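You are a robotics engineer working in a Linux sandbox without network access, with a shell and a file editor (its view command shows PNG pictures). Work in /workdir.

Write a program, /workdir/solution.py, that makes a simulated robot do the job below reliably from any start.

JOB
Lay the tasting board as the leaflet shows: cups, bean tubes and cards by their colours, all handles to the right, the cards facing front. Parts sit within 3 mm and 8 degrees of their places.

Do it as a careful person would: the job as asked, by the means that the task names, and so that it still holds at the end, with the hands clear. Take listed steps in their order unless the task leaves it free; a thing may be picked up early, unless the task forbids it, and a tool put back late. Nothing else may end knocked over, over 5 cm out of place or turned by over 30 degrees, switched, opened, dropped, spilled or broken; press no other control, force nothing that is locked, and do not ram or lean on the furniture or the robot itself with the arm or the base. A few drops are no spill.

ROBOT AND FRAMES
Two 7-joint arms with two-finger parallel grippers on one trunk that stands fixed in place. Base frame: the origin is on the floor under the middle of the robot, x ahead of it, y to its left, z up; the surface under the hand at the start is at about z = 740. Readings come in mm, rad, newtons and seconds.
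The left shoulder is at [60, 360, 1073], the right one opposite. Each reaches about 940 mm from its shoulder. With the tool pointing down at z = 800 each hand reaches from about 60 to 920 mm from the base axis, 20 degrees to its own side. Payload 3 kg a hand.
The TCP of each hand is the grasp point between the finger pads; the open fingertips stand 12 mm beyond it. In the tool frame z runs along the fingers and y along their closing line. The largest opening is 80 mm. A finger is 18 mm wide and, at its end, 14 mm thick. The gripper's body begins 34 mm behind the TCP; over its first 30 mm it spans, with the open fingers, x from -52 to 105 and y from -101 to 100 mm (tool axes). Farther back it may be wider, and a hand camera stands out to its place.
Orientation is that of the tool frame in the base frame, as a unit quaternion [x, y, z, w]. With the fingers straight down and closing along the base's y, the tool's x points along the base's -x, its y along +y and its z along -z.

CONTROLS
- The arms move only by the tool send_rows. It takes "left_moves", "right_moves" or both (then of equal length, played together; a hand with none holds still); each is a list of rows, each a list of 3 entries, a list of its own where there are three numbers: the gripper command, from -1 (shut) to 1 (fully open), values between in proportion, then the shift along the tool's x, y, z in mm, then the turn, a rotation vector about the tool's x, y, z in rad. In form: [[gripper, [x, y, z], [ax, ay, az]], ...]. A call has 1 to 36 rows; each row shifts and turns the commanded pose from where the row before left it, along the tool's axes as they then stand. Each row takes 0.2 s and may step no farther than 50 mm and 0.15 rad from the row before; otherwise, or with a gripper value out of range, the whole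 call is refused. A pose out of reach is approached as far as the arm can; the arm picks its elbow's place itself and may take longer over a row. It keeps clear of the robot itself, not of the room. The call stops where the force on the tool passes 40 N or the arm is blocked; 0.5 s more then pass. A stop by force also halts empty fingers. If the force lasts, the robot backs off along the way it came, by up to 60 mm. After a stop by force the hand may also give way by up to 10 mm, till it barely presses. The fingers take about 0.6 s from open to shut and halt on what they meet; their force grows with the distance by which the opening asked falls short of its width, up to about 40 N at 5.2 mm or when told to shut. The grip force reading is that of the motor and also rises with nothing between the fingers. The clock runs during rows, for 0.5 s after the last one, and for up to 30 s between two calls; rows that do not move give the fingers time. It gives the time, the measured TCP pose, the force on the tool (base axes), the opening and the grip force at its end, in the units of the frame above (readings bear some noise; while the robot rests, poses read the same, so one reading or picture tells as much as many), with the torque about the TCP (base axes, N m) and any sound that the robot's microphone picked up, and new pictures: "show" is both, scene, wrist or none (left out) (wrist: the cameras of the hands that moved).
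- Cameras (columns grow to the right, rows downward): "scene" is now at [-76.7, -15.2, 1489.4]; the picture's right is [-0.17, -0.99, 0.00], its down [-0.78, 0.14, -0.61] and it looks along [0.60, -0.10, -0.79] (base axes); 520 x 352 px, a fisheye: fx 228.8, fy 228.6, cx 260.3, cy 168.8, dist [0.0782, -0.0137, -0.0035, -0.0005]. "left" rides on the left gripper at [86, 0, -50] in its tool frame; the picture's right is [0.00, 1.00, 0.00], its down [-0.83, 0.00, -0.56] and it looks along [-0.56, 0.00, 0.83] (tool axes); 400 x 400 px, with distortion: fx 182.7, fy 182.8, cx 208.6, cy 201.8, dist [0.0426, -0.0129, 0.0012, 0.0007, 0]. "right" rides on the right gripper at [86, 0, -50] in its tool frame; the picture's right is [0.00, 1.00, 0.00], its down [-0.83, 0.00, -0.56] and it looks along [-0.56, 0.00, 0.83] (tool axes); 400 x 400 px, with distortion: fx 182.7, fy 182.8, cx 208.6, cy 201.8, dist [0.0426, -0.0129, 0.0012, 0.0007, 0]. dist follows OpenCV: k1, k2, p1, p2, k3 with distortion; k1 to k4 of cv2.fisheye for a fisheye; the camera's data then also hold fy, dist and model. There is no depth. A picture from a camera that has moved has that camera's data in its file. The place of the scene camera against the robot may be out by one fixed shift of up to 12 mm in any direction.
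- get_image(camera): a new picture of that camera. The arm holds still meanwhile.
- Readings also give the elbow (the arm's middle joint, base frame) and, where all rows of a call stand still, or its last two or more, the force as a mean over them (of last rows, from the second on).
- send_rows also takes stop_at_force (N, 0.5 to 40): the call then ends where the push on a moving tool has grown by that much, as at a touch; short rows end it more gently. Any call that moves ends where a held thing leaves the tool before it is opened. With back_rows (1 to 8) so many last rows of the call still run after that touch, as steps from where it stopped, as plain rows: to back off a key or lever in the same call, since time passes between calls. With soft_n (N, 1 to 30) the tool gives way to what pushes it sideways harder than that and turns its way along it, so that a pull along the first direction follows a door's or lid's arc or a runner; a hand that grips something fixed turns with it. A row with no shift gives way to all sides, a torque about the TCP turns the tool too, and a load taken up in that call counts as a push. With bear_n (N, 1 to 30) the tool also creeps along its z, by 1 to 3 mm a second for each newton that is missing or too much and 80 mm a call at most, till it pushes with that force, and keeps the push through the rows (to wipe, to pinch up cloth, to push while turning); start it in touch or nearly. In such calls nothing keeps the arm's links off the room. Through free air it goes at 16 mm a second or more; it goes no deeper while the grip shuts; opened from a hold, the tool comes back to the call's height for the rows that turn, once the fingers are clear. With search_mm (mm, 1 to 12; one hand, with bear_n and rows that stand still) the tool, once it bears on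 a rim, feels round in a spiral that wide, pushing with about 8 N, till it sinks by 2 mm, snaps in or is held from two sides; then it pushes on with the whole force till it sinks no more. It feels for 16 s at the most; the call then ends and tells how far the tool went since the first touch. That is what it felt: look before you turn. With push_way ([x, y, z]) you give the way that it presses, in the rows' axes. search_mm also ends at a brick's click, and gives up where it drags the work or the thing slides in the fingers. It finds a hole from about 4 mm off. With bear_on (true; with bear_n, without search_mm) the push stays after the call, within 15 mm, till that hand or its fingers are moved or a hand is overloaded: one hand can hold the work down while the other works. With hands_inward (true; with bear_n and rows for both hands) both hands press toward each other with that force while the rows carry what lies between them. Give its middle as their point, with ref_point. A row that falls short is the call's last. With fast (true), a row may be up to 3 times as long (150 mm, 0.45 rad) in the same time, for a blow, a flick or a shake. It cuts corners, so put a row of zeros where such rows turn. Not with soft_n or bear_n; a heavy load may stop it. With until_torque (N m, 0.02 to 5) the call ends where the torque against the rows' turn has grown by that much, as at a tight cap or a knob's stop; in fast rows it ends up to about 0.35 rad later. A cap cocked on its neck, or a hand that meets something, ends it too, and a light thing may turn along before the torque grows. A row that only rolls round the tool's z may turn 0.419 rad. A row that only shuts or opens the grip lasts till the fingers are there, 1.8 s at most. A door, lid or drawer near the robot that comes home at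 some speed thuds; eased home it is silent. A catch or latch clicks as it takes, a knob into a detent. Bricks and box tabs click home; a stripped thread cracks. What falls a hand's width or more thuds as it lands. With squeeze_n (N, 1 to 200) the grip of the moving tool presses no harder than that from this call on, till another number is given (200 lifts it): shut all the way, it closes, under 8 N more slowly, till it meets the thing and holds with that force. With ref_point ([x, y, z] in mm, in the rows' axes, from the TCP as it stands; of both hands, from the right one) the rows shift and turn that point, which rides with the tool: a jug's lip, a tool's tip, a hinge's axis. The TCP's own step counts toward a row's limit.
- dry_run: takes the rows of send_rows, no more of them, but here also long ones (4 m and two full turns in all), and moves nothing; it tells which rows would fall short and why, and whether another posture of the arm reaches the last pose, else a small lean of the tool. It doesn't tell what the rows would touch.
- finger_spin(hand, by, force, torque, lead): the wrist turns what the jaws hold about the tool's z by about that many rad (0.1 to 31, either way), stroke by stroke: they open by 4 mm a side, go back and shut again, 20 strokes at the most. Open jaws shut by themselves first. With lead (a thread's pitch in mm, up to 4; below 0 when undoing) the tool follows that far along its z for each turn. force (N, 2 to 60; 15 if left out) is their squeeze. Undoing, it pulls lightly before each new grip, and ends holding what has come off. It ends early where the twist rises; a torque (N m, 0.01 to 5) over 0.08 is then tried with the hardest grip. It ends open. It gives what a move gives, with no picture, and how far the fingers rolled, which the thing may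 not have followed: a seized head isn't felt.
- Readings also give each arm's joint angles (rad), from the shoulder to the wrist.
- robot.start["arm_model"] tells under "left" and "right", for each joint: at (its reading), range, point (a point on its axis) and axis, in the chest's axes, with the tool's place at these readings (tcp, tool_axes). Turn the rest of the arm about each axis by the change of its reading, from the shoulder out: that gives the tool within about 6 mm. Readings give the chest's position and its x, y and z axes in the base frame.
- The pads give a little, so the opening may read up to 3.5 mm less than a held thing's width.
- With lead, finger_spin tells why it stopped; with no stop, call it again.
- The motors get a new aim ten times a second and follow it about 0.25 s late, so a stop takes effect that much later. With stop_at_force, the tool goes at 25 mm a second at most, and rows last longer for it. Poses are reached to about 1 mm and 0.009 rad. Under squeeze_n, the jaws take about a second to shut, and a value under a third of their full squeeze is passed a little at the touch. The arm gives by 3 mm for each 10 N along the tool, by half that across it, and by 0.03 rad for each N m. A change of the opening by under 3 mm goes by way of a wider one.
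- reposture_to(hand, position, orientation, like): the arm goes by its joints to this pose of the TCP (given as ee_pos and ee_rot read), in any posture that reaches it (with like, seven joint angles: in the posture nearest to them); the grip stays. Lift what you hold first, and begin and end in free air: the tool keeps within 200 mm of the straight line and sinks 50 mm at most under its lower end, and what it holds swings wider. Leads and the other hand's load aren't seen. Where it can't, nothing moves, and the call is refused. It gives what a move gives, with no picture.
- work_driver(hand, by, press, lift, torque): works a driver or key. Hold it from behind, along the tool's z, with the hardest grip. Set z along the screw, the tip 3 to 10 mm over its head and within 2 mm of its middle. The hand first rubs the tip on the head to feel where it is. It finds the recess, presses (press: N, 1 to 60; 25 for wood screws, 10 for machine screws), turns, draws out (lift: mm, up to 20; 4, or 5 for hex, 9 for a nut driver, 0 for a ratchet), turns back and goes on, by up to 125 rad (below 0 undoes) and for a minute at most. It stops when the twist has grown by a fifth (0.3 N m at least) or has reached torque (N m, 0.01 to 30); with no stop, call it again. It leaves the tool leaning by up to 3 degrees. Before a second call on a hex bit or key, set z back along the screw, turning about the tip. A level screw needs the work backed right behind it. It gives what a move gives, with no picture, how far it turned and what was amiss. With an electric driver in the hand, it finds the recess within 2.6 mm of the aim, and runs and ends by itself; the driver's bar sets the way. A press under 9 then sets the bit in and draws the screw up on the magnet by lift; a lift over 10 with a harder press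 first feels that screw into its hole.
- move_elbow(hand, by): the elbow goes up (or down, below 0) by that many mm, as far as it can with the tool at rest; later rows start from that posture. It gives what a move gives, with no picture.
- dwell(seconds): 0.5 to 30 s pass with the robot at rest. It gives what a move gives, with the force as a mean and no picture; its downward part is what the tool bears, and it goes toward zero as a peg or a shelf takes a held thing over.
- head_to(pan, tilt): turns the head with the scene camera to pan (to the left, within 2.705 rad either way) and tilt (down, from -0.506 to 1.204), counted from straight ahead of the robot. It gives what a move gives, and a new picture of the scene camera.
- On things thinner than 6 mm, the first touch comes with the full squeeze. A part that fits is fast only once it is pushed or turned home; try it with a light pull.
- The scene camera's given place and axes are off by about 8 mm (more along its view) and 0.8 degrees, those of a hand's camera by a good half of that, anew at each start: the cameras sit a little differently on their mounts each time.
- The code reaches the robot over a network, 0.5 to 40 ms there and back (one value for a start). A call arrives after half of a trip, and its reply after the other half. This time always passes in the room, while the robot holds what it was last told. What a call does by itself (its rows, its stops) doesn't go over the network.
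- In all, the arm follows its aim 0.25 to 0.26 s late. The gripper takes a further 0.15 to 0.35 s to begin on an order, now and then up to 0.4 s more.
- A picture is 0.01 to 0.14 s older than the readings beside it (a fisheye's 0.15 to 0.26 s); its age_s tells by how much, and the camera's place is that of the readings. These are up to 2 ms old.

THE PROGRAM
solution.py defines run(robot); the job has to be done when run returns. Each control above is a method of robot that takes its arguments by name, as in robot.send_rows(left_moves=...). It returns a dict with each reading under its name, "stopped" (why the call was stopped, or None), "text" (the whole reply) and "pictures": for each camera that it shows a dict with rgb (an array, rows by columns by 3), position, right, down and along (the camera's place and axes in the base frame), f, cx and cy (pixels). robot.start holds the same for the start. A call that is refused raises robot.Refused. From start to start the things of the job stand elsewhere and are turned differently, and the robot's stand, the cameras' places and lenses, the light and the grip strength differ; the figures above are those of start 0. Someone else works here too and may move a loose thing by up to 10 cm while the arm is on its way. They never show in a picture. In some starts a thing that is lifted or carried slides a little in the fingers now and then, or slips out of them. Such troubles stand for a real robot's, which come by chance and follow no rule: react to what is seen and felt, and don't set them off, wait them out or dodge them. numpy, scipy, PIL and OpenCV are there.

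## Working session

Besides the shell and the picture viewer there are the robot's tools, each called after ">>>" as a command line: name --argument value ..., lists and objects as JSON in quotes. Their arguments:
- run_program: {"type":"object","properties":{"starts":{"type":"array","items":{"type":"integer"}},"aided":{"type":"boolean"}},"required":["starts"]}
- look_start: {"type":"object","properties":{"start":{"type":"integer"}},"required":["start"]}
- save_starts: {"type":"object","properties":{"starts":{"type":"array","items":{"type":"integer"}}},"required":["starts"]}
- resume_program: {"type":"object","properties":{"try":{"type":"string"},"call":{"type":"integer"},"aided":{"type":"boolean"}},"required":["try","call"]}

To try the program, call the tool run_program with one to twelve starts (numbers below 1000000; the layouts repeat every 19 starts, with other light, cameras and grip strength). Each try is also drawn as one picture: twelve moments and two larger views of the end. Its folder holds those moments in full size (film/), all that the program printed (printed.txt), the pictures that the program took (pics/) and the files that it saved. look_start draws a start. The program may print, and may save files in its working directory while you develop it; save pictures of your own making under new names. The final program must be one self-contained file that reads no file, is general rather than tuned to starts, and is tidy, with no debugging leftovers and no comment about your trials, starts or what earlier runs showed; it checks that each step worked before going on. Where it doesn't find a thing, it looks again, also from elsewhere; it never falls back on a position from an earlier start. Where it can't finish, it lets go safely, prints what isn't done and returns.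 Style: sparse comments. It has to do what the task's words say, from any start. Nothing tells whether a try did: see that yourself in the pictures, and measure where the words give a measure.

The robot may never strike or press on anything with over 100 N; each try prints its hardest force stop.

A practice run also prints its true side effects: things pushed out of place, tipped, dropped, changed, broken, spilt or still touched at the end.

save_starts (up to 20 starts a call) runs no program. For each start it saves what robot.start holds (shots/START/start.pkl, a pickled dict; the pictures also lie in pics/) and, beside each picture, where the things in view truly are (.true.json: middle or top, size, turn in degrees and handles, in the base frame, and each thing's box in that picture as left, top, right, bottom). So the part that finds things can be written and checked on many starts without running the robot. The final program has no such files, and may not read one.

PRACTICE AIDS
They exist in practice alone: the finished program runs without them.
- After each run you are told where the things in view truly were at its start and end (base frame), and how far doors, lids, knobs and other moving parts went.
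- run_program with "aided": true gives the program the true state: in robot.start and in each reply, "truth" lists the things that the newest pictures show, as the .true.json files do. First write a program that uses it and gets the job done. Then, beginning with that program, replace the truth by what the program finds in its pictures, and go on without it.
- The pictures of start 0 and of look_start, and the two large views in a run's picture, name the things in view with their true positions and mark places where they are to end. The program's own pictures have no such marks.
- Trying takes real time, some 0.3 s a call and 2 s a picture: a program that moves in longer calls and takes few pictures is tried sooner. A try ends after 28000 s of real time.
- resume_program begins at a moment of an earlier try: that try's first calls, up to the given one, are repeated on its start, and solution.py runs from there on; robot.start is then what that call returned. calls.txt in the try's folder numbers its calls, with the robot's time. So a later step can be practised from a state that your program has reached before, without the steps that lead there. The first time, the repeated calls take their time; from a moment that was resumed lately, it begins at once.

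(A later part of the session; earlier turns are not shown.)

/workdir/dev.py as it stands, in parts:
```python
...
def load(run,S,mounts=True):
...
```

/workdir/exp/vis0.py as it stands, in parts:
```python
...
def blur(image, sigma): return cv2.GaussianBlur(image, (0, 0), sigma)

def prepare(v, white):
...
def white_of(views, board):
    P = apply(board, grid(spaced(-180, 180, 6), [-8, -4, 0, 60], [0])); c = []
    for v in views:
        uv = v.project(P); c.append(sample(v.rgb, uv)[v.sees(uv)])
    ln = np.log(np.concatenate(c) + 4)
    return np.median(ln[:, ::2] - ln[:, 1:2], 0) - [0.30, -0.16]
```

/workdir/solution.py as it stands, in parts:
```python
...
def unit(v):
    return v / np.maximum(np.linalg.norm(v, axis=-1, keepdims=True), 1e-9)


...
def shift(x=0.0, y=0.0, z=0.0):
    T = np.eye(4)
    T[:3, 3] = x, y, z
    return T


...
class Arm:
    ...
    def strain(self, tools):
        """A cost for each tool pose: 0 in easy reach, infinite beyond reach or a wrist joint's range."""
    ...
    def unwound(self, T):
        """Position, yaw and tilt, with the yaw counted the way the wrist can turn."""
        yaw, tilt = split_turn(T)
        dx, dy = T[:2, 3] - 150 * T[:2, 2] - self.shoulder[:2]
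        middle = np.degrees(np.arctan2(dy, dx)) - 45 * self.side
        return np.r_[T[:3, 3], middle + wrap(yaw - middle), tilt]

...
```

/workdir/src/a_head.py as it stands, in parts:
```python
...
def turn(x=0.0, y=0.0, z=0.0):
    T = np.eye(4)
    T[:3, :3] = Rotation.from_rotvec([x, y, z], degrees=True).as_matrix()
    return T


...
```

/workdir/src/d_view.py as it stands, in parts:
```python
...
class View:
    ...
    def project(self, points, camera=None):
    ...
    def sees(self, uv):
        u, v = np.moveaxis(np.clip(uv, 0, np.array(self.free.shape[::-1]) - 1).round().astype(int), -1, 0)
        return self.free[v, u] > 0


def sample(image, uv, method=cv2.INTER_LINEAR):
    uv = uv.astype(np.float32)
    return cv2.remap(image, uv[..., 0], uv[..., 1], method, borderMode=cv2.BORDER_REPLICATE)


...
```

```bash
cd /workdir && cat > t13.py <<'EOF'
from solution import *
import pickle,re,collections
D=[]
for s in (0,1,2):
    out,model,reply=pickle.load(open(f'runs/012_start{s}/dry.pkl','rb')); D+=out
print(model['left'])
print({d[2]['every row is in reach'] if 'every row is in reach' in d[2] else None for d in D})
class R: pass
r=R(); r.start=dict(reply,arm_model=model); a=Arm(r,'left')
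ok=np.array(['short' not in d[2]['text'] for d in D]); st=np.array([max(a.strain(d[0])[0],a.strain(shift(z=80)@d[0])[0]) for d in D])
for lo,hi in((0,1e-6),(1e-6,.5),(.5,5),(5,np.inf)): m=(st>=lo)&(st<=hi); print(lo,hi,m.sum(),ok[m].mean())
print(collections.Counter(re.search(r'\(row \d+: (.*?)(;| at its)',d[2]['text']).group(1) for d,o in zip(D,ok) if not o))
T=np.array([d[0] for d in D]); z=T[:,:3,2]; fl=T[:,:3,3]-207*z-a.shoulder
radial=unit(fl*[1,1,0]); fwd=np.degrees(np.arcsin((z*radial).sum(1))); side=np.degrees(np.arcsin(np.cross(radial,z)[:,2])); dist=np.linalg.norm(fl,axis=1)
yaw=np.array([a.unwound(t)[3] for t in T])-np.degrees(np.arctan2(fl[:,1],fl[:,0]))
for d,o,f,s,di,y,s_ in zip(D,ok,fwd,side,dist,yaw,st):
    if not o and 'stretched' not in d[2]['text'] and np.random.rand()<.5: print(int(di),'fwd',int(f),'side',int(s),'yaw',int(y),round(s_,1),re.search(r'\(row \d+: (.*?)(;| at its)',d[2]['text']).group(1)[:30],re.search(r'short by (.*?);',d[2]['text']).group(1))
m=np.array(['stretched' in d[2]['text'] for d in D]); print(np.isfinite(st[m]).sum())
EOF
python t13.py
```

```text
{'at': [0.54716, -0.02967, 0.07243, 2.24345, 0.00279, 0.92782, 0.6182], 'range': [[-2.86234, 2.86234], [-1.72788, 1.72788], [-2.86234, 2.86234], [0.10472, 3.03687], [-2.86234, 2.86234], [-0.57596, 3.12414], [-3.64774, 2.07694]], 'point': [[60.0, 360.0, 0.0], [60.0, 360.0, 0.0], [52.0, 364.9, 315.9], [119.1, 317.0, 318.3], [409.8, 110.1, 154.0], [409.8, 110.1, 154.0], [481.5, 59.1, 47.0]], 'axis': [[0.0, 0.0, -1.0], [0.5203, 0.854, 0.0], [0.0253, -0.0154, -0.9996], [0.5807, 0.8141, 0.0021], [-0.6522, 0.4636, 0.5997], [0.5793, 0.8151, -0.0001], [0.0001, 0.0, 1.0]], 'slides': [False, False, False, False, False, False, False], 'tcp': [481.5, 59.1, -53.0], 'tool_axes': [[-1.0, -0.0004, 0.0001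], [-0.0004, 1.0, 0.0], [-0.0001, 0.0, -1.0]]}
{'', None}
0 1e-06 601 0.9833610648918469
1e-06 0.5 429 0.9603729603729604
0.5 5 201 0.9751243781094527
5 inf 869 0.5569620253164557
Counter({'the arm is stretched': 310, "the arm would meet the robot's body": 29, 'joint 4': 23, 'joint 5': 15, 'joint 2, 4': 7, 'joint 2, 5': 7, 'joint 5, 7': 7, 'joint 7': 5, 'joint 4, 5': 5, 'the arm would meet the other arm': 5, 'joint 4, 7': 2, 'joint 2, 6': 1, 'joint 6, 7': 1})
220 fwd 10 side 4 yaw -158 inf joint 2, 4 38.0 mm and 0.367 rad
662 fwd 39 side -45 yaw -228 0.0 joint 2, 6 38.0 mm and 0.0 rad
424 fwd 61 side -4 yaw -5 0.2 joint 2, 5 11.0 mm and 0.017 rad
195 fwd 26 side -4 yaw -190 inf joint 4 46.0 mm and 0.75 rad
865 fwd -19 side 19 yaw 134 inf joint 7 45.0 mm and 0.244 rad
231 fwd 13 side 0 yaw -183 inf joint 4 30.0 mm and 0.436 rad
306 fwd 58 side -25 yaw -206 inf joint 5 30.0 mm and 0.384 rad
228 fwd 59 side -16 yaw -18 inf the arm would meet the robot's 33.0 mm and 0.209 rad
190 fwd 51 side -20 yaw -24 inf joint 4, 5 50.0 mm and 0.192 rad
377 fwd 43 side -44 yaw -225 0.0 joint 5 5.0 mm and 0.087 rad
626 fwd -14 side 67 yaw -75 0.0 the arm would meet the robot's 14.0 mm and 0.0 rad
205 fwd 43 side 26 yaw -147 inf joint 4 14.0 mm and 0.14 rad
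260 fwd 67 side 18 yaw 18 inf the arm would meet the robot's 23.0 mm and 0.087 rad
245 fwd 0 side 0 yaw -39 inf joint 2, 4 10.0 mm and 0.035 rad
801 fwd -31 side -23 yaw 37 inf the arm would meet the other a 34.0 mm and 0.052 rad
417 fwd 62 side 13 yaw -165 0.0 joint 5 50.0 mm and 0.017 rad
265 fwd 0 side -43 yaw 88 inf joint 4 33.0 mm and 0.279 rad
252 fwd 22 side -54 yaw -64 inf the arm would meet the robot's 27.0 mm and 0.105 rad
202 fwd 11 side -2 yaw -9 inf the arm would meet the robot's 63.0 mm and 0.105 rad
568 fwd 64 side 0 yaw -179 0.2 joint 5 7.0 mm and 0.052 rad
619 fwd 71 side -2 yaw -182 0.5 joint 2, 5 63.0 mm and 0.017 rad
365 fwd 14 side 66 yaw 74 0.3 the arm would meet the robot's 49.0 mm and 0.0 rad
245 fwd 11 side -8 yaw -38 inf joint 4 16.0 mm and 0.087 rad
232 fwd 16 side -6 yaw -202 inf joint 4, 7 35.0 mm and 0.576 rad
579 fwd 68 side -15 yaw -196 0.0 joint 5 32.0 mm and 0.367 rad
239 fwd 13 side 5 yaw -156 inf joint 2, 4 10.0 mm and 0.105 rad
257 fwd -5 side -14 yaw -110 inf joint 2, 4 9.0 mm and 0.052 rad
271 fwd 47 side -31 yaw -215 inf the arm would meet the robot's 25.0 mm and 0.244 rad
301 fwd -24 side 60 yaw 115 inf joint 4 24.0 mm and 0.157 rad
691 fwd -30 side 45 yaw -54 0.0 the arm would meet the other a 57.0 mm and 0.314 rad
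442 fwd 76 side 2 yaw 2 0.0 joint 5, 7 49.0 mm and 0.192 rad
239 fwd -2 side 13 yaw 99 inf the arm would meet the robot's 21.0 mm and 0.122 rad
156 fwd 28 side -35 yaw -230 inf joint 4 4.0 mm and 0.052 rad
154 fwd 41 side -12 yaw -18 inf joint 4 18.0 mm and 0.087 rad
268 fwd 56 side -12 yaw -15 inf joint 5 16.0 mm and 0.087 rad
178 fwd 12 side -47 yaw 106 inf joint 4 4.0 mm and 0.035 rad
256 fwd 6 side -20 yaw -72 inf joint 4 32.0 mm and 0.157 rad
225 fwd 29 side 40 yaw 52 inf the arm would meet the robot's 43.0 mm and 0.192 rad
269 fwd 0 side -20 yaw -89 inf joint 4 21.0 mm and 0.14 rad
187 fwd 13 side -27 yaw 116 inf joint 4 42.0 mm and 0.436 rad
502 fwd 65 side 19 yaw 20 0.2 joint 5, 7 27.0 mm and 0.157 rad
261 fwd 18 side -11 yaw -213 inf the arm would meet the robot's 11.0 mm and 0.279 rad
850 fwd -25 side 26 yaw 133 inf joint 7 27.0 mm and 0.192 rad
0
```

```bash
cd /workdir && cat >> t13.py <<'EOF'
print('----')
def reach(T):
    z=T[:,:3,2]; fl=T[:,:3,3]-207*z-a.shoulder
    return np.linalg.norm(fl-88*unit(fl-(fl*z).sum(1,keepdims=True)*z),axis=1)
R=np.maximum(reach(T),reach(shift(z=80)@T))
for lo in range(660,760,10): k=(R>=lo)&(R<lo+10); print(lo,k.sum(),round(ok[k].mean(),2),round(m[k].mean(),2))
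for lo in range(150,400,30): k=(dist>=lo)&(dist<lo+30); print('d',lo,k.sum(),round(ok[k].mean(),2))
for lo in range(20,80,10): k=(fwd>=lo)&(fwd<lo+10)&(dist>300); print('f',lo,k.sum(),round(ok[k].mean(),2))
EOF
python t13.py | sed -n '/----/,$p'
```

```text
----
660 30 1.0 0.0
670 35 1.0 0.0
680 38 1.0 0.0
690 28 1.0 0.0
700 25 1.0 0.0
710 30 0.93 0.0
720 26 0.23 0.69
730 32 0.0 0.94
740 19 0.0 0.95
750 18 0.0 0.94
d 150 3 0.0
d 180 9 0.0
d 210 23 0.17
d 240 34 0.29
d 270 34 0.74
d 300 58 0.9
d 330 64 0.98
d 360 78 0.94
d 390 76 0.96
f 20 121 0.93
f 30 53 0.96
f 40 41 0.83
f 50 26 0.85
f 60 20 0.35
f 70 4 0.0
```

```bash
cd /workdir && cat src/a_head.py src/b_things.py src/c_arm.py src/d_view.py src/e_plan.py exp/proto.py > solution.py; cat > t14.py <<'EOF'
from t11 import *
L,arms,board=load('011_start2',S)
lf=[t for l in L if l.get('truth') for t in l['truth'] if 'leaflet' in t['name']][0]; print(lf,board[:3,3])
F=shift(*lf['centre'][:2],740)@turn(z=lf['yaw'])
base=[l for l in L if l['tag'] in('cal','survey','first')]
a=np.arange(-240,240,.8); b=np.arange(330,-30,-.8); A,B=np.meshgrid(a,b)
def stack(y0,ang):
    P=np.stack([A,y0+B*np.sin(np.radians(ang)),B*np.cos(np.radians(ang))],-1)@F[:3,:3].T+F[:3,3]; ims=[];ms=[]
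    for l in base:
        v=l['view']; uv=v.project(P); im=sample(v.rgb,uv); ims.append(im/np.percentile(im,90)*220); ms.append(v.sees(uv))
    return np.array(ims),np.array(ms)
best=[]
for y0 in (-100,-98,-96,-94,-92):
  for ang in (26,28,29,30,32):
    ims,ms=stack(y0,ang); g=ims.mean(-1); g=np.array([x-blur(x,6) for x in g])*ms; w=ms.sum(0); k=(abs(A)<205)&(B>5)&(B<295)
    best.append((((g.sum(0)**2-(g*g).sum(0))/np.maximum(w,1))[k].mean(),y0,ang))
print(sorted(best)[::-1][:4]); _,y0,ang=max(best); ims,ms=stack(y0,ang)
im=np.clip((ims*ms[...,None]).sum(0)/np.maximum(ms.sum(0),1)[...,None],0,255).astype(np.uint8); im=cv2.resize(im,None,fx=2,fy=2)
for x in range(-220,221,20):
  for y in range(-20,321,20): cv2.drawMarker(im,(int((x+240)/.4),int((330-y)/.4)),(255,0,255) if x%100==0 and y%100==0 else (255,200,0),cv2.MARKER_CROSS,7)
cv2.imwrite('v/m.png',im[...,::-1])
v=L[2]['view']; prepare(v,white_of([l['view'] for l in base if l['hand']=='left'],board))
a_,b_=v.ab; r=(slice(150,260),slice(300,390)); print('cloth',np.percentile(a_[r],[5,50,95]),np.percentile(b_[r],[5,50,95]))
r=(slice(20,90),slice(280,390)); print('table',np.percentile(a_[r],[5,50,95]),np.percentile(b_[r],[5,50,95]))
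r=(slice(40,100),slice(110,160)); print('mat',np.percentile(a_[r],[5,50,95]),np.percentile(b_[r],[5,50,95]))
EOF
python t14.py
```

```text
Traceback (most recent call last):
  File "/workdir/t14.py", line 3, in <module>
    lf=[t for l in L if l.get('truth') for t in l['truth'] if 'leaflet' in t['name']][0]; print(lf,board[:3,3])
       ~~~~~~~~~~~~~~~~~~~~~~~~~~~~~~~~~~~~~~~~~~~~~~~~~~~~~~~~~~~~~~~~~~~~~~~~~~~~~~^^^
IndexError: list index out of range
```

View /workdir/v/m.png

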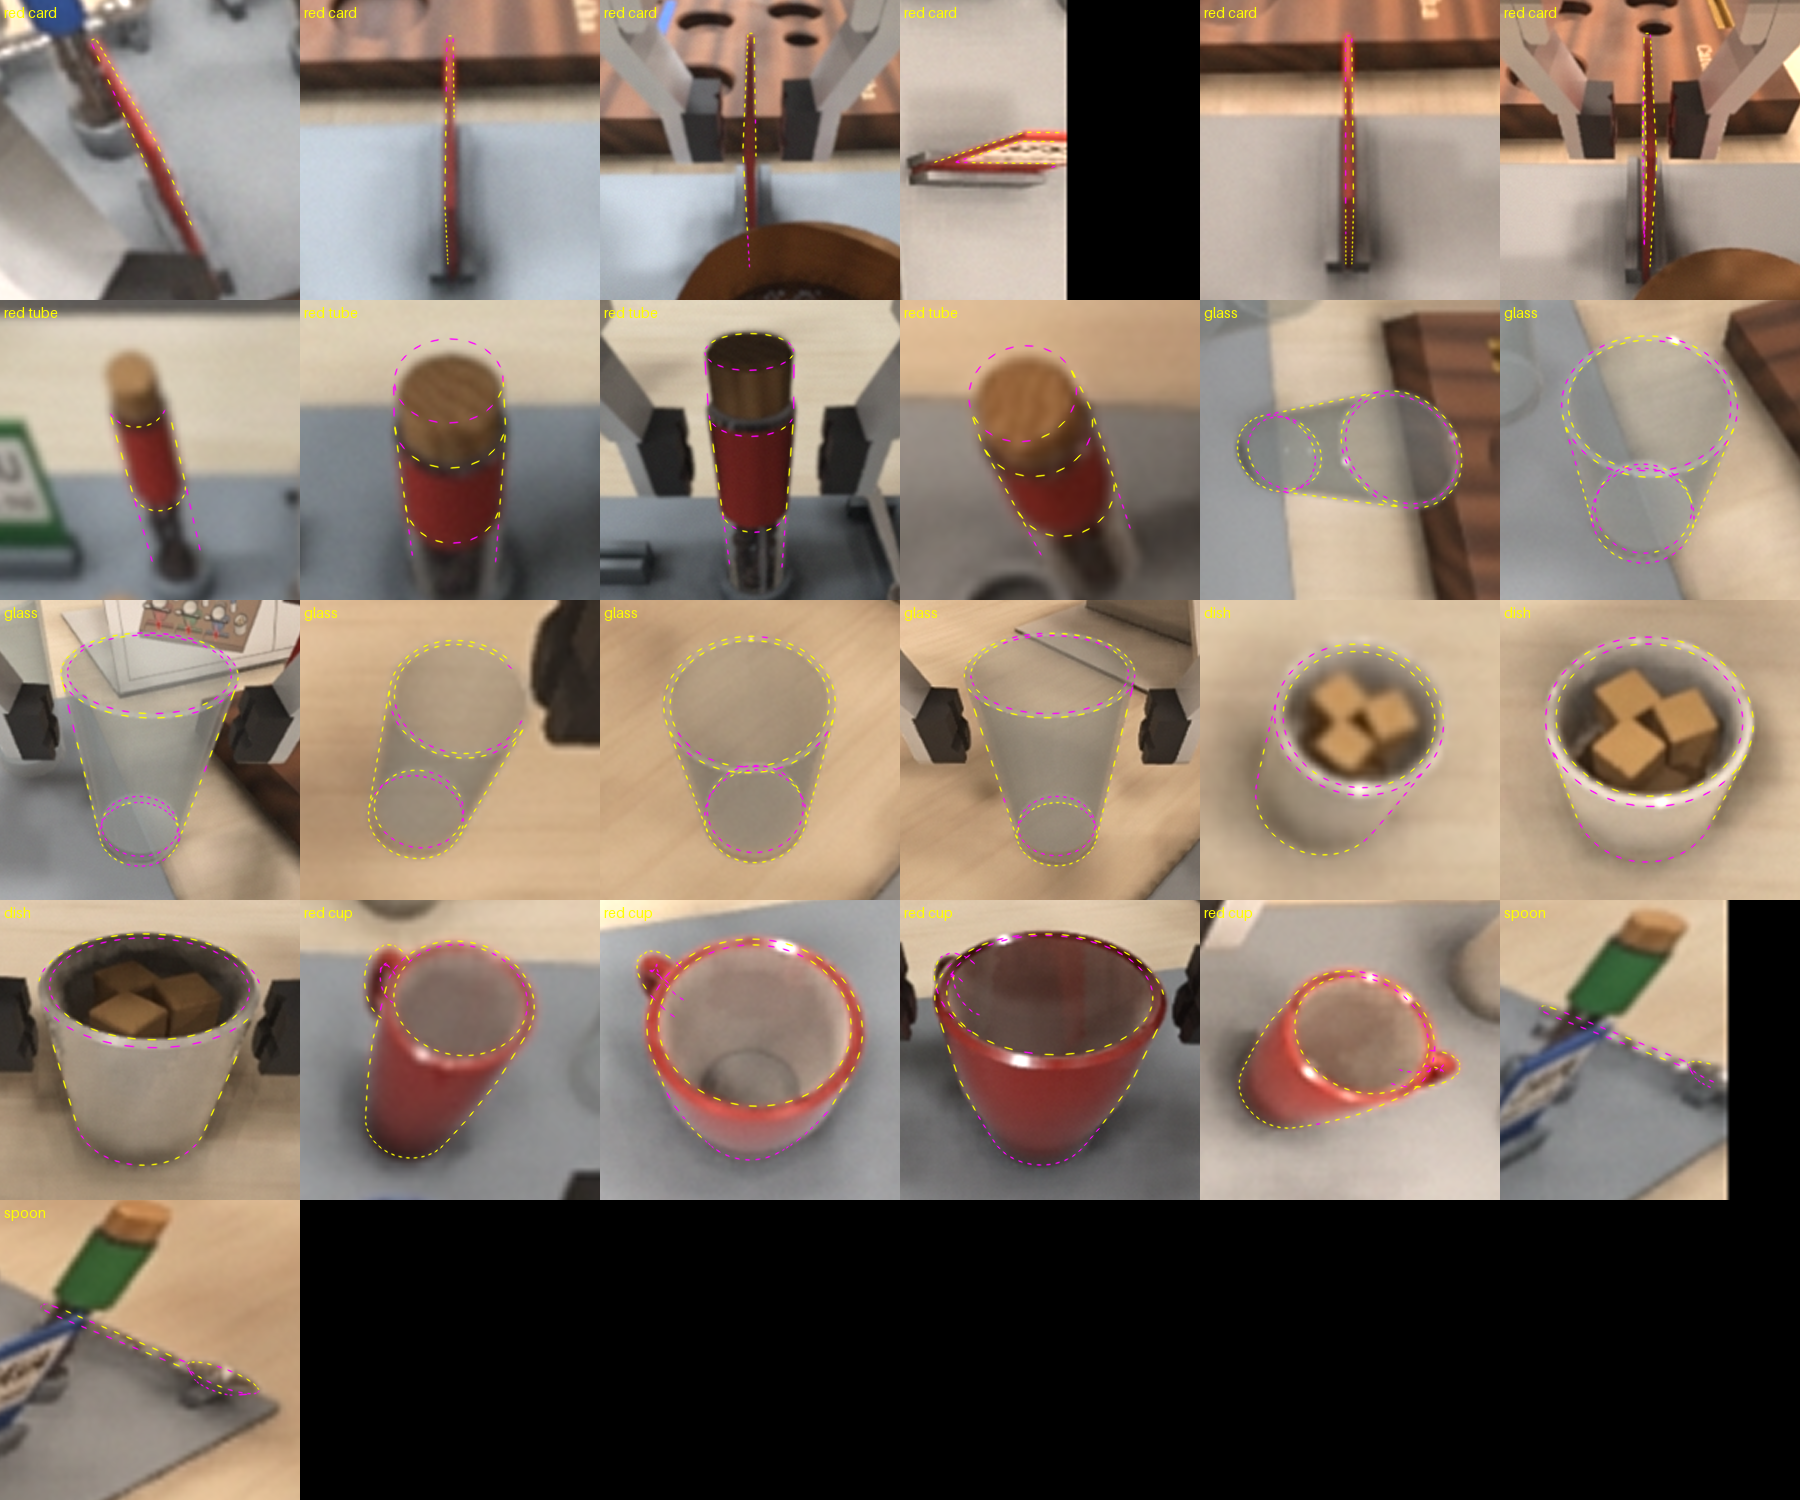

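```bash
cd /workdir && ls -la . src exp runs && cat src/a_head.py src/b_things.py src/c_arm.py
```

```text
.:
total 36380
drwxr-xr-x  9 agent agent     4096 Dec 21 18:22 .
drwxr-xr-x 22 root  root      4096 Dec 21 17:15 ..
-rw-r--r--  1 agent agent      324 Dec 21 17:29 cal0.pkl
-rw-r--r--  1 agent agent      824 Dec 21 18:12 dev.py
drwxr-xr-x  2 agent agent     4096 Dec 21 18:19 exp
-rw-r--r--  1 agent agent     1549 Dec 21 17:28 geo.py
-rw-r--r--  1 agent agent      862 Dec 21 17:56 lm.py
-rw-r--r--  1 agent agent      674 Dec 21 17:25 mont.py
-rw-r--r--  1 agent agent 37094528 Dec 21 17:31 mosaic.npy
-rw-r--r--  1 agent agent      847 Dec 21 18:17 o1.txt
-rw-r--r--  1 agent agent     1151 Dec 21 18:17 o2.txt
drwxr-xr-x  2 agent agent     4096 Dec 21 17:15 pics
drwxr-xr-x 18 agent agent     4096 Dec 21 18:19 runs
drwxr-xr-x 21 agent agent     4096 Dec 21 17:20 shots
-rw-r--r--  1 agent agent    31417 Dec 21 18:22 solution.py
drwxr-xr-x  2 agent agent     4096 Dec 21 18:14 src
drwxr-xr-x  3 agent agent     4096 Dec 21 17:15 start0
-rw-r--r--  1 agent agent      637 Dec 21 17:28 t1.py
-rw-r--r--  1 agent agent     1875 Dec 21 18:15 t10.py
-rw-r--r--  1 agent agent     2823 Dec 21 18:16 t11.py
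-rw-r--r--  1 agent agent     1268 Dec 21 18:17 t12.py
-rw-r--r--  1 agent agent     1940 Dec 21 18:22 t13.py
-rw-r--r--  1 agent agent     1784 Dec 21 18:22 t14.py
-rw-r--r--  1 agent agent     3148 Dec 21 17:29 t2.py
-rw-r--r--  1 agent agent     1412 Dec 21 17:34 t3.py
-rw-r--r--  1 agent agent     1773 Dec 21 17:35 t4.py
-rw-r--r--  1 agent agent      998 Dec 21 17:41 t5.py
-rw-r--r--  1 agent agent     1135 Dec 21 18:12 t6.py
-rw-r--r--  1 agent agent     1175 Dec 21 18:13 t7.py
-rw-r--r--  1 agent agent     1980 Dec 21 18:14 t8.py
-rw-r--r--  1 agent agent     1043 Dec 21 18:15 t9.py
drwxr-xr-x  2 agent agent     4096 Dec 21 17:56 v

exp:
total 36
drwxr-xr-x 2 agent agent 4096 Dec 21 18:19 .
drwxr-xr-x 9 agent agent 4096 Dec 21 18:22 ..
-rw-r--r-- 1 agent agent 1911 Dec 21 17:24 base.py
-rw-r--r-- 1 agent agent 1123 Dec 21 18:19 dry.py
-rw-r--r-- 1 agent agent 8149 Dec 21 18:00 proto.py
-rw-r--r-- 1 agent agent 8574 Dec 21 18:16 vis0.py

runs:
total 72
drwxr-xr-x 18 agent agent 4096 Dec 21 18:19 .
drwxr-xr-x  9 agent agent 4096 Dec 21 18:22 ..
drwxr-xr-x  3 agent agent 4096 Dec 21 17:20 002_start1
drwxr-xr-x  3 agent agent 4096 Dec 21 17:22 003_start13
drwxr-xr-x  4 agent agent 4096 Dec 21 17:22 004_start13
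drwxr-xr-x  4 agent agent 4096 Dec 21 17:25 005_start0
drwxr-xr-x  4 agent agent 4096 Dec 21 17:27 006_start0
drwxr-xr-x  4 agent agent 4096 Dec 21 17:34 007_start0
drwxr-xr-x  4 agent agent 4096 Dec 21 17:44 008_start0
drwxr-xr-x  4 agent agent 4096 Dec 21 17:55 009_start0
drwxr-xr-x  3 agent agent 4096 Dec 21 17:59 010_start15
drwxr-xr-x  4 agent agent 4096 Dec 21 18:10 011_start1
drwxr-xr-x  4 agent agent 4096 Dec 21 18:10 011_start13
drwxr-xr-x  4 agent agent 4096 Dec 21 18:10 011_start2
drwxr-xr-x  4 agent agent 4096 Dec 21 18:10 011_start5
drwxr-xr-x  4 agent agent 4096 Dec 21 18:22 012_start0
drwxr-xr-x  4 agent agent 4096 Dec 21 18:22 012_start1
drwxr-xr-x  4 agent agent 4096 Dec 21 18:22 012_start2

src:
total 40
drwxr-xr-x 2 agent agent 4096 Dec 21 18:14 .
drwxr-xr-x 9 agent agent 4096 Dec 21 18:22 ..
-rw-r--r-- 1 agent agent 2021 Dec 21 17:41 a_head.py
-rw-r--r-- 1 agent agent 1888 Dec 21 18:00 b_things.py
-rw-r--r-- 1 agent agent 6952 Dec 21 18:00 c_arm.py
-rw-r--r-- 1 agent agent 5930 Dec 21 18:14 d_view.py
-rw-r--r-- 1 agent agent 6477 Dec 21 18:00 e_plan.py
"""Lays the tasting board in the leaflet's order: cards, tubes, glasses, sugar dish, cups, spoons.

Lengths are in mm, angles in degrees, poses are 4 x 4 matrices in the base frame.
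The board's frame lies in the middle of its top, x to its right and y to its back.
"""
import itertools
from dataclasses import dataclass

import cv2
import numpy as np
from scipy import ndimage
from scipy.optimize import least_squares
from scipy.spatial.transform import Rotation


class Trouble(Exception):
    """A step did not work."""


# ---------------------------------------------------------------- geometry

def unit(v):
    return v / np.maximum(np.linalg.norm(v, axis=-1, keepdims=True), 1e-9)


def wrap(angle):
    return (angle + 180) % 360 - 180


def shift(x=0.0, y=0.0, z=0.0):
    T = np.eye(4)
    T[:3, 3] = x, y, z
    return T


def turn(x=0.0, y=0.0, z=0.0):
    T = np.eye(4)
    T[:3, :3] = Rotation.from_rotvec([x, y, z], degrees=True).as_matrix()
    return T


def inv(T):
    return np.linalg.inv(T)


def apply(T, points):
    return points @ np.swapaxes(T[..., :3, :3], -1, -2) + T[..., None, :3, 3]


def rotvec(T):
    return Rotation.from_matrix(T[:3, :3]).as_rotvec(degrees=True)


def heading(T):
    return np.degrees(np.arctan2(T[1, 0], T[0, 0]))


def lean(T):
    return np.degrees(np.arccos(np.clip(T[2, 2], -1, 1)))


def gap(A, B):
    return np.linalg.norm(A[:3, 3] - B[:3, 3])


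def grid(*axes):
    return np.stack(np.meshgrid(*axes, indexing="ij"), -1).reshape(-1, len(axes)).astype(float)


def spaced(lo, hi, step):
    return np.linspace(lo, hi, int(np.ceil(abs(hi - lo) / step)) + 1)


def ring(radius, z, count):
    a = (np.arange(count) + 0.5) * 2 * np.pi / count
    return np.c_[radius * np.cos(a), radius * np.sin(a), np.full(count, float(z))]


DOWN = turn(y=180)


def tool_pose(position, yaw=0.0, pitch=0.0, roll=0.0):
    """Fingers down; a positive pitch points them away from the camera's side."""
    return shift(*position) @ turn(z=yaw) @ DOWN @ turn(x=roll, y=-pitch)


# ---------------------------------------------------------------- the board and its parts

BOARD_HALF = np.array([200.0, 105.0])
BOARD_THICK = 24.0
MAT_THICK = 8.0
COLUMNS = {"red": -136.0, "green": -28.0, "blue": 80.0}
ORDER = ("card", "tube", "glass", "dish", "cup", "spoon")

# A part's frame lies at its foot with z up; x runs along a card or towards a handle.
SEATS = {"card": (0, 82, -14), "tube": (28, 30, -18), "glass": (-22, 30, -10),
         "dish": (84, -38, -10), "cup": (-6, -38, -10), "spoon": (0, -87, -2.5)}
HEIGHT = {"card": 62, "tube": 86, "glass": 72, "dish": 42, "cup": 52, "spoon": 5.5}
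PROFILE = {"tube": ((0, 86), (11, 11)), "glass": ((0, 72), (19.5, 23.2)),
           "dish": ((0, 42), (21.5, 25)), "cup": ((0, 15, 32, 52), (18.5, 22.5, 26, 27.5))}
SPINS_FREELY = ("tube", "glass", "dish")


def radius(kind, z):
    return np.interp(z, *PROFILE[kind])


def surface(kind):
    if kind == "card":
        return grid(spaced(-30, 30, 6), [0], spaced(0, 62, 7))
    if kind == "spoon":
        return np.r_[grid(spaced(-20, 46, 6), [-3, 3], [1, 5]), ring(1, 0, 12) * [13, 8.5, 1] + [-33, 0, 5], [[-33, 0, 0]]]
    top = HEIGHT[kind]
    rings = [ring(radius(kind, z), z, int(radius(kind, z) * 0.9)) for z in spaced(0, top, 10)]
    rings += [ring(radius(kind, top) / 2, top, 6)]
    if kind == "cup":
        rings += [grid([33, 40, 46], [-3.5, 3.5], [24, 36, 47])]
    return np.concatenate(rings)


SURFACE = {kind: surface(kind) for kind in ORDER}


@dataclass(eq=False)
class Part:
    kind: str
    colour: str = None
    pose: np.ndarray = None
    seat: str = None

    def __str__(self):
        return f"{self.colour} {self.kind}" if self.colour else self.kind

    def points(self):
        return apply(self.pose, SURFACE[self.kind])


def seat_pose(board, kind, column):
    x, y, z = SEATS[kind]
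    return board @ shift(COLUMNS[column] + x, y, z)


# ---------------------------------------------------------------- arms

SIDE = {"left": 1, "right": -1}
CAMERA_AT = np.array([86.0, 0.0, -50.0])
CAMERA_AXIS = np.array([-0.5623, 0.0, 0.8269])
FULL_OPENING = 80.0

# Palm, rear box, camera, its stalk and the wrist, as boxes in the tool frame.
HAND_BOXES = np.array([[[-20, -102, -112], [20, 102, -35]], [[-53, -18, -86], [-20, 18, -46]],
                       [[74, -16, -86], [112, 16, -48]], [[20, -6, -100], [74, 6, -68]],
                       [[-70, -92, -165], [48, 48, -108]], [[-65, -65, -290], [65, 65, -165]]], float)


def hand_corners(opening):
    fingers = grid([-9, 9], np.outer([-1, 1], [opening / 2, opening / 2 + 14.5]).ravel(), [12])
    boxes = [grid(lo_hi[:, 0], spaced(*lo_hi[:, 1], 50), lo_hi[:, 2]) for lo_hi in HAND_BOXES]
    return fingers, np.concatenate(boxes)


def box_distance(q, lo, hi):
    d = np.maximum(np.maximum(lo - q, q - hi), 0)
    return np.sqrt((d * d).sum(-1))


def clearance(tools, points, opening, fingers=True):
    """Least distance from the hand, at each of the tool poses, to the points."""
    tools = np.asarray(tools).reshape(-1, 4, 4)
    result = np.full(len(tools), 99.0)
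    for i, T in enumerate(tools):
        q = (points - T[:3, 3]) @ T[:3, :3]
        q = q[(np.abs(q[:, 0] - 22) < 125) & (np.abs(q[:, 1]) < 135) & (q[:, 2] < 45)]
        if not len(q):
            continue
        result[i] = box_distance(q[:, None], HAND_BOXES[:, 0], HAND_BOXES[:, 1]).min()
        if fingers:
            half = np.interp(q[:, 2], [-23, 12], [26, 14.5]) / 2
            d = np.c_[np.abs(q[:, 0]) - 10, np.abs(np.abs(q[:, 1]) - opening / 2 - half) - half,
                      np.abs(q[:, 2] + 11.5) - 23.5]
            result[i] = min(result[i], np.linalg.norm(np.maximum(d, 0), axis=1).min())
    return result


def split_turn(T):
    """The tool's yaw and, about its own x and y, its tilt."""
    x, y, z, w = Rotation.from_matrix((T @ DOWN)[:3, :3]).as_quat()
    yaw = np.degrees(2 * np.arctan2(z, w))
    return wrap(yaw), rotvec(inv(turn(z=yaw) @ DOWN) @ T)[:2]


def eased(count):
    steps = np.minimum(np.minimum(np.arange(count), np.arange(count)[::-1]) + 1, 3.0)
    return np.cumsum(steps) / steps.sum()


class Arm:
    def __init__(self, robot, name):
        self.robot, self.name, self.side = robot, name, SIDE[name]
        model = robot.start["arm_model"][name]
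        self.shoulder = np.add(robot.start["chest position"], model["point"][0])
        self.reply = robot.start
        self.aim = self.pose()
        self.opening = FULL_OPENING
        self.mount = np.eye(4)

    def pose(self):
        T = shift(*self.reply[self.name + "_ee_pos"])
        T[:3, :3] = Rotation.from_quat(self.reply[self.name + "_ee_rot"]).as_matrix()
        return T

    def width(self):
        return self.reply[self.name + "_width"]

    def strain(self, tools):
        """A cost for each tool pose: 0 in easy reach, infinite beyond reach or a wrist joint's range."""
        tools = np.asarray(tools).reshape(-1, 4, 4)
        z = tools[:, :3, 2]
        flange = tools[:, :3, 3] - 207 * z - self.shoulder
        forearm = unit(flange)
        for _ in range(5):
            offset = unit(forearm - (forearm * z).sum(1, keepdims=True) * z)
            wrist = flange - 88 * offset
            reach = np.linalg.norm(wrist, axis=1)
            slope = (np.arcsin(wrist[:, 2] / reach) - 0.212
                     - np.arccos(np.clip((reach ** 2 + 47625) / (785.6 * reach), -1, 1)))
            forearm = np.c_[unit(wrist[:, :2]) * np.cos(slope)[:, None], np.sin(slope)]
        bend = np.degrees(np.arccos(np.clip((forearm * z).sum(1), -1, 1)))
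        roll = self.side * np.degrees(np.arctan2((tools[:, :3, 1] * offset).sum(1) * -1,
                                                 (tools[:, :3, 0] * offset).sum(1) * -1))
        roll = np.abs(wrap(roll + 45))
        excess = np.maximum([(reach - 670) / 40, (300 - reach) / 40, (roll - 130) / 31,
                             (35 - bend) / 20, (bend - 130) / 25], 0)
        return np.where((excess > 1).any(0), np.inf, (excess ** 2).sum(0))

    def unwound(self, T):
        """Position, yaw and tilt, with the yaw counted the way the wrist can turn."""
        yaw, tilt = split_turn(T)
        dx, dy = T[:2, 3] - 150 * T[:2, 2] - self.shoulder[:2]
        middle = np.degrees(np.arctan2(dy, dx)) - 45 * self.side
        return np.r_[T[:3, 3], middle + wrap(yaw - middle), tilt]

    def between(self, start, end, step=44.0):
        a, b = self.unwound(start), self.unwound(end)
        if np.linalg.norm(rotvec(inv(start) @ end)) < 30:
            b[3] = a[3] + wrap(b[3] - a[3])
        size = max(np.linalg.norm((b - a)[:3]) / step, (abs(b[3] - a[3]) + np.linalg.norm((b - a)[4:])) / 8.2)
        count = next(n for n in itertools.count(1) if np.diff(np.r_[0, eased(n)]).max() * size <= 1)
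        points = a + np.outer(eased(count), b - a)
        return [shift(*p[:3]) @ turn(z=p[3]) @ DOWN @ turn(*p[4:]) for p in points[:-1]] + [end]

    def follow(self, poses, opening=None, **options):
        """Runs through the poses, one a row; returns why it was stopped, if it was."""
        if opening is not None:
            self.opening = opening
        grip = float(np.clip(self.opening / 40 - 1, -1, 1))
        for first in range(0, len(poses), 36):
            rows = []
            for T in poses[first:first + 36]:
                step = inv(self.aim) @ T
                rows.append([grip, step[:3, 3].tolist(), np.radians(rotvec(step)).tolist()])
                self.aim = T
            self.reply = self.robot.send_rows(**{self.name + "_moves": rows}, **options)
            why = self.reply["stopped"] or ("out of reach" if "out of reach" in self.reply["text"] else None)
            if why:
                self.aim = self.pose()
                return why
        return None

    def move(self, *waypoints, step=44.0, rest=0, **options):
        poses, last = [], self.aim
        for T in waypoints:
            poses += self.between(last, T, step)
            last = T
        return self.follow(poses + [last] * rest, **options)

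    def set_fingers(self, opening, rows=3, **options):
        return self.follow([self.aim] * rows, opening, **options)

    def settle(self, target, tolerance=0.6, tries=4):
        """Trims the aim sideways until the measured place is the target's."""
        for _ in range(tries):
            error = target[:2, 3] - self.pose()[:2, 3]
            if np.linalg.norm(error) < tolerance:
                return
            self.follow([shift(*np.clip(0.7 * error, -3, 3)) @ self.aim])

    def feel_down(self, depth, force=4.0, step=2.0):
        count = max(int(np.ceil(depth / step)), 1)
        return self.follow([shift(z=-depth * (i + 1) / count) @ self.aim for i in range(count)], stop_at_force=force)

    def look(self):
        return View(self.robot.get_image(camera=self.name)["pictures"][self.name], self)
```

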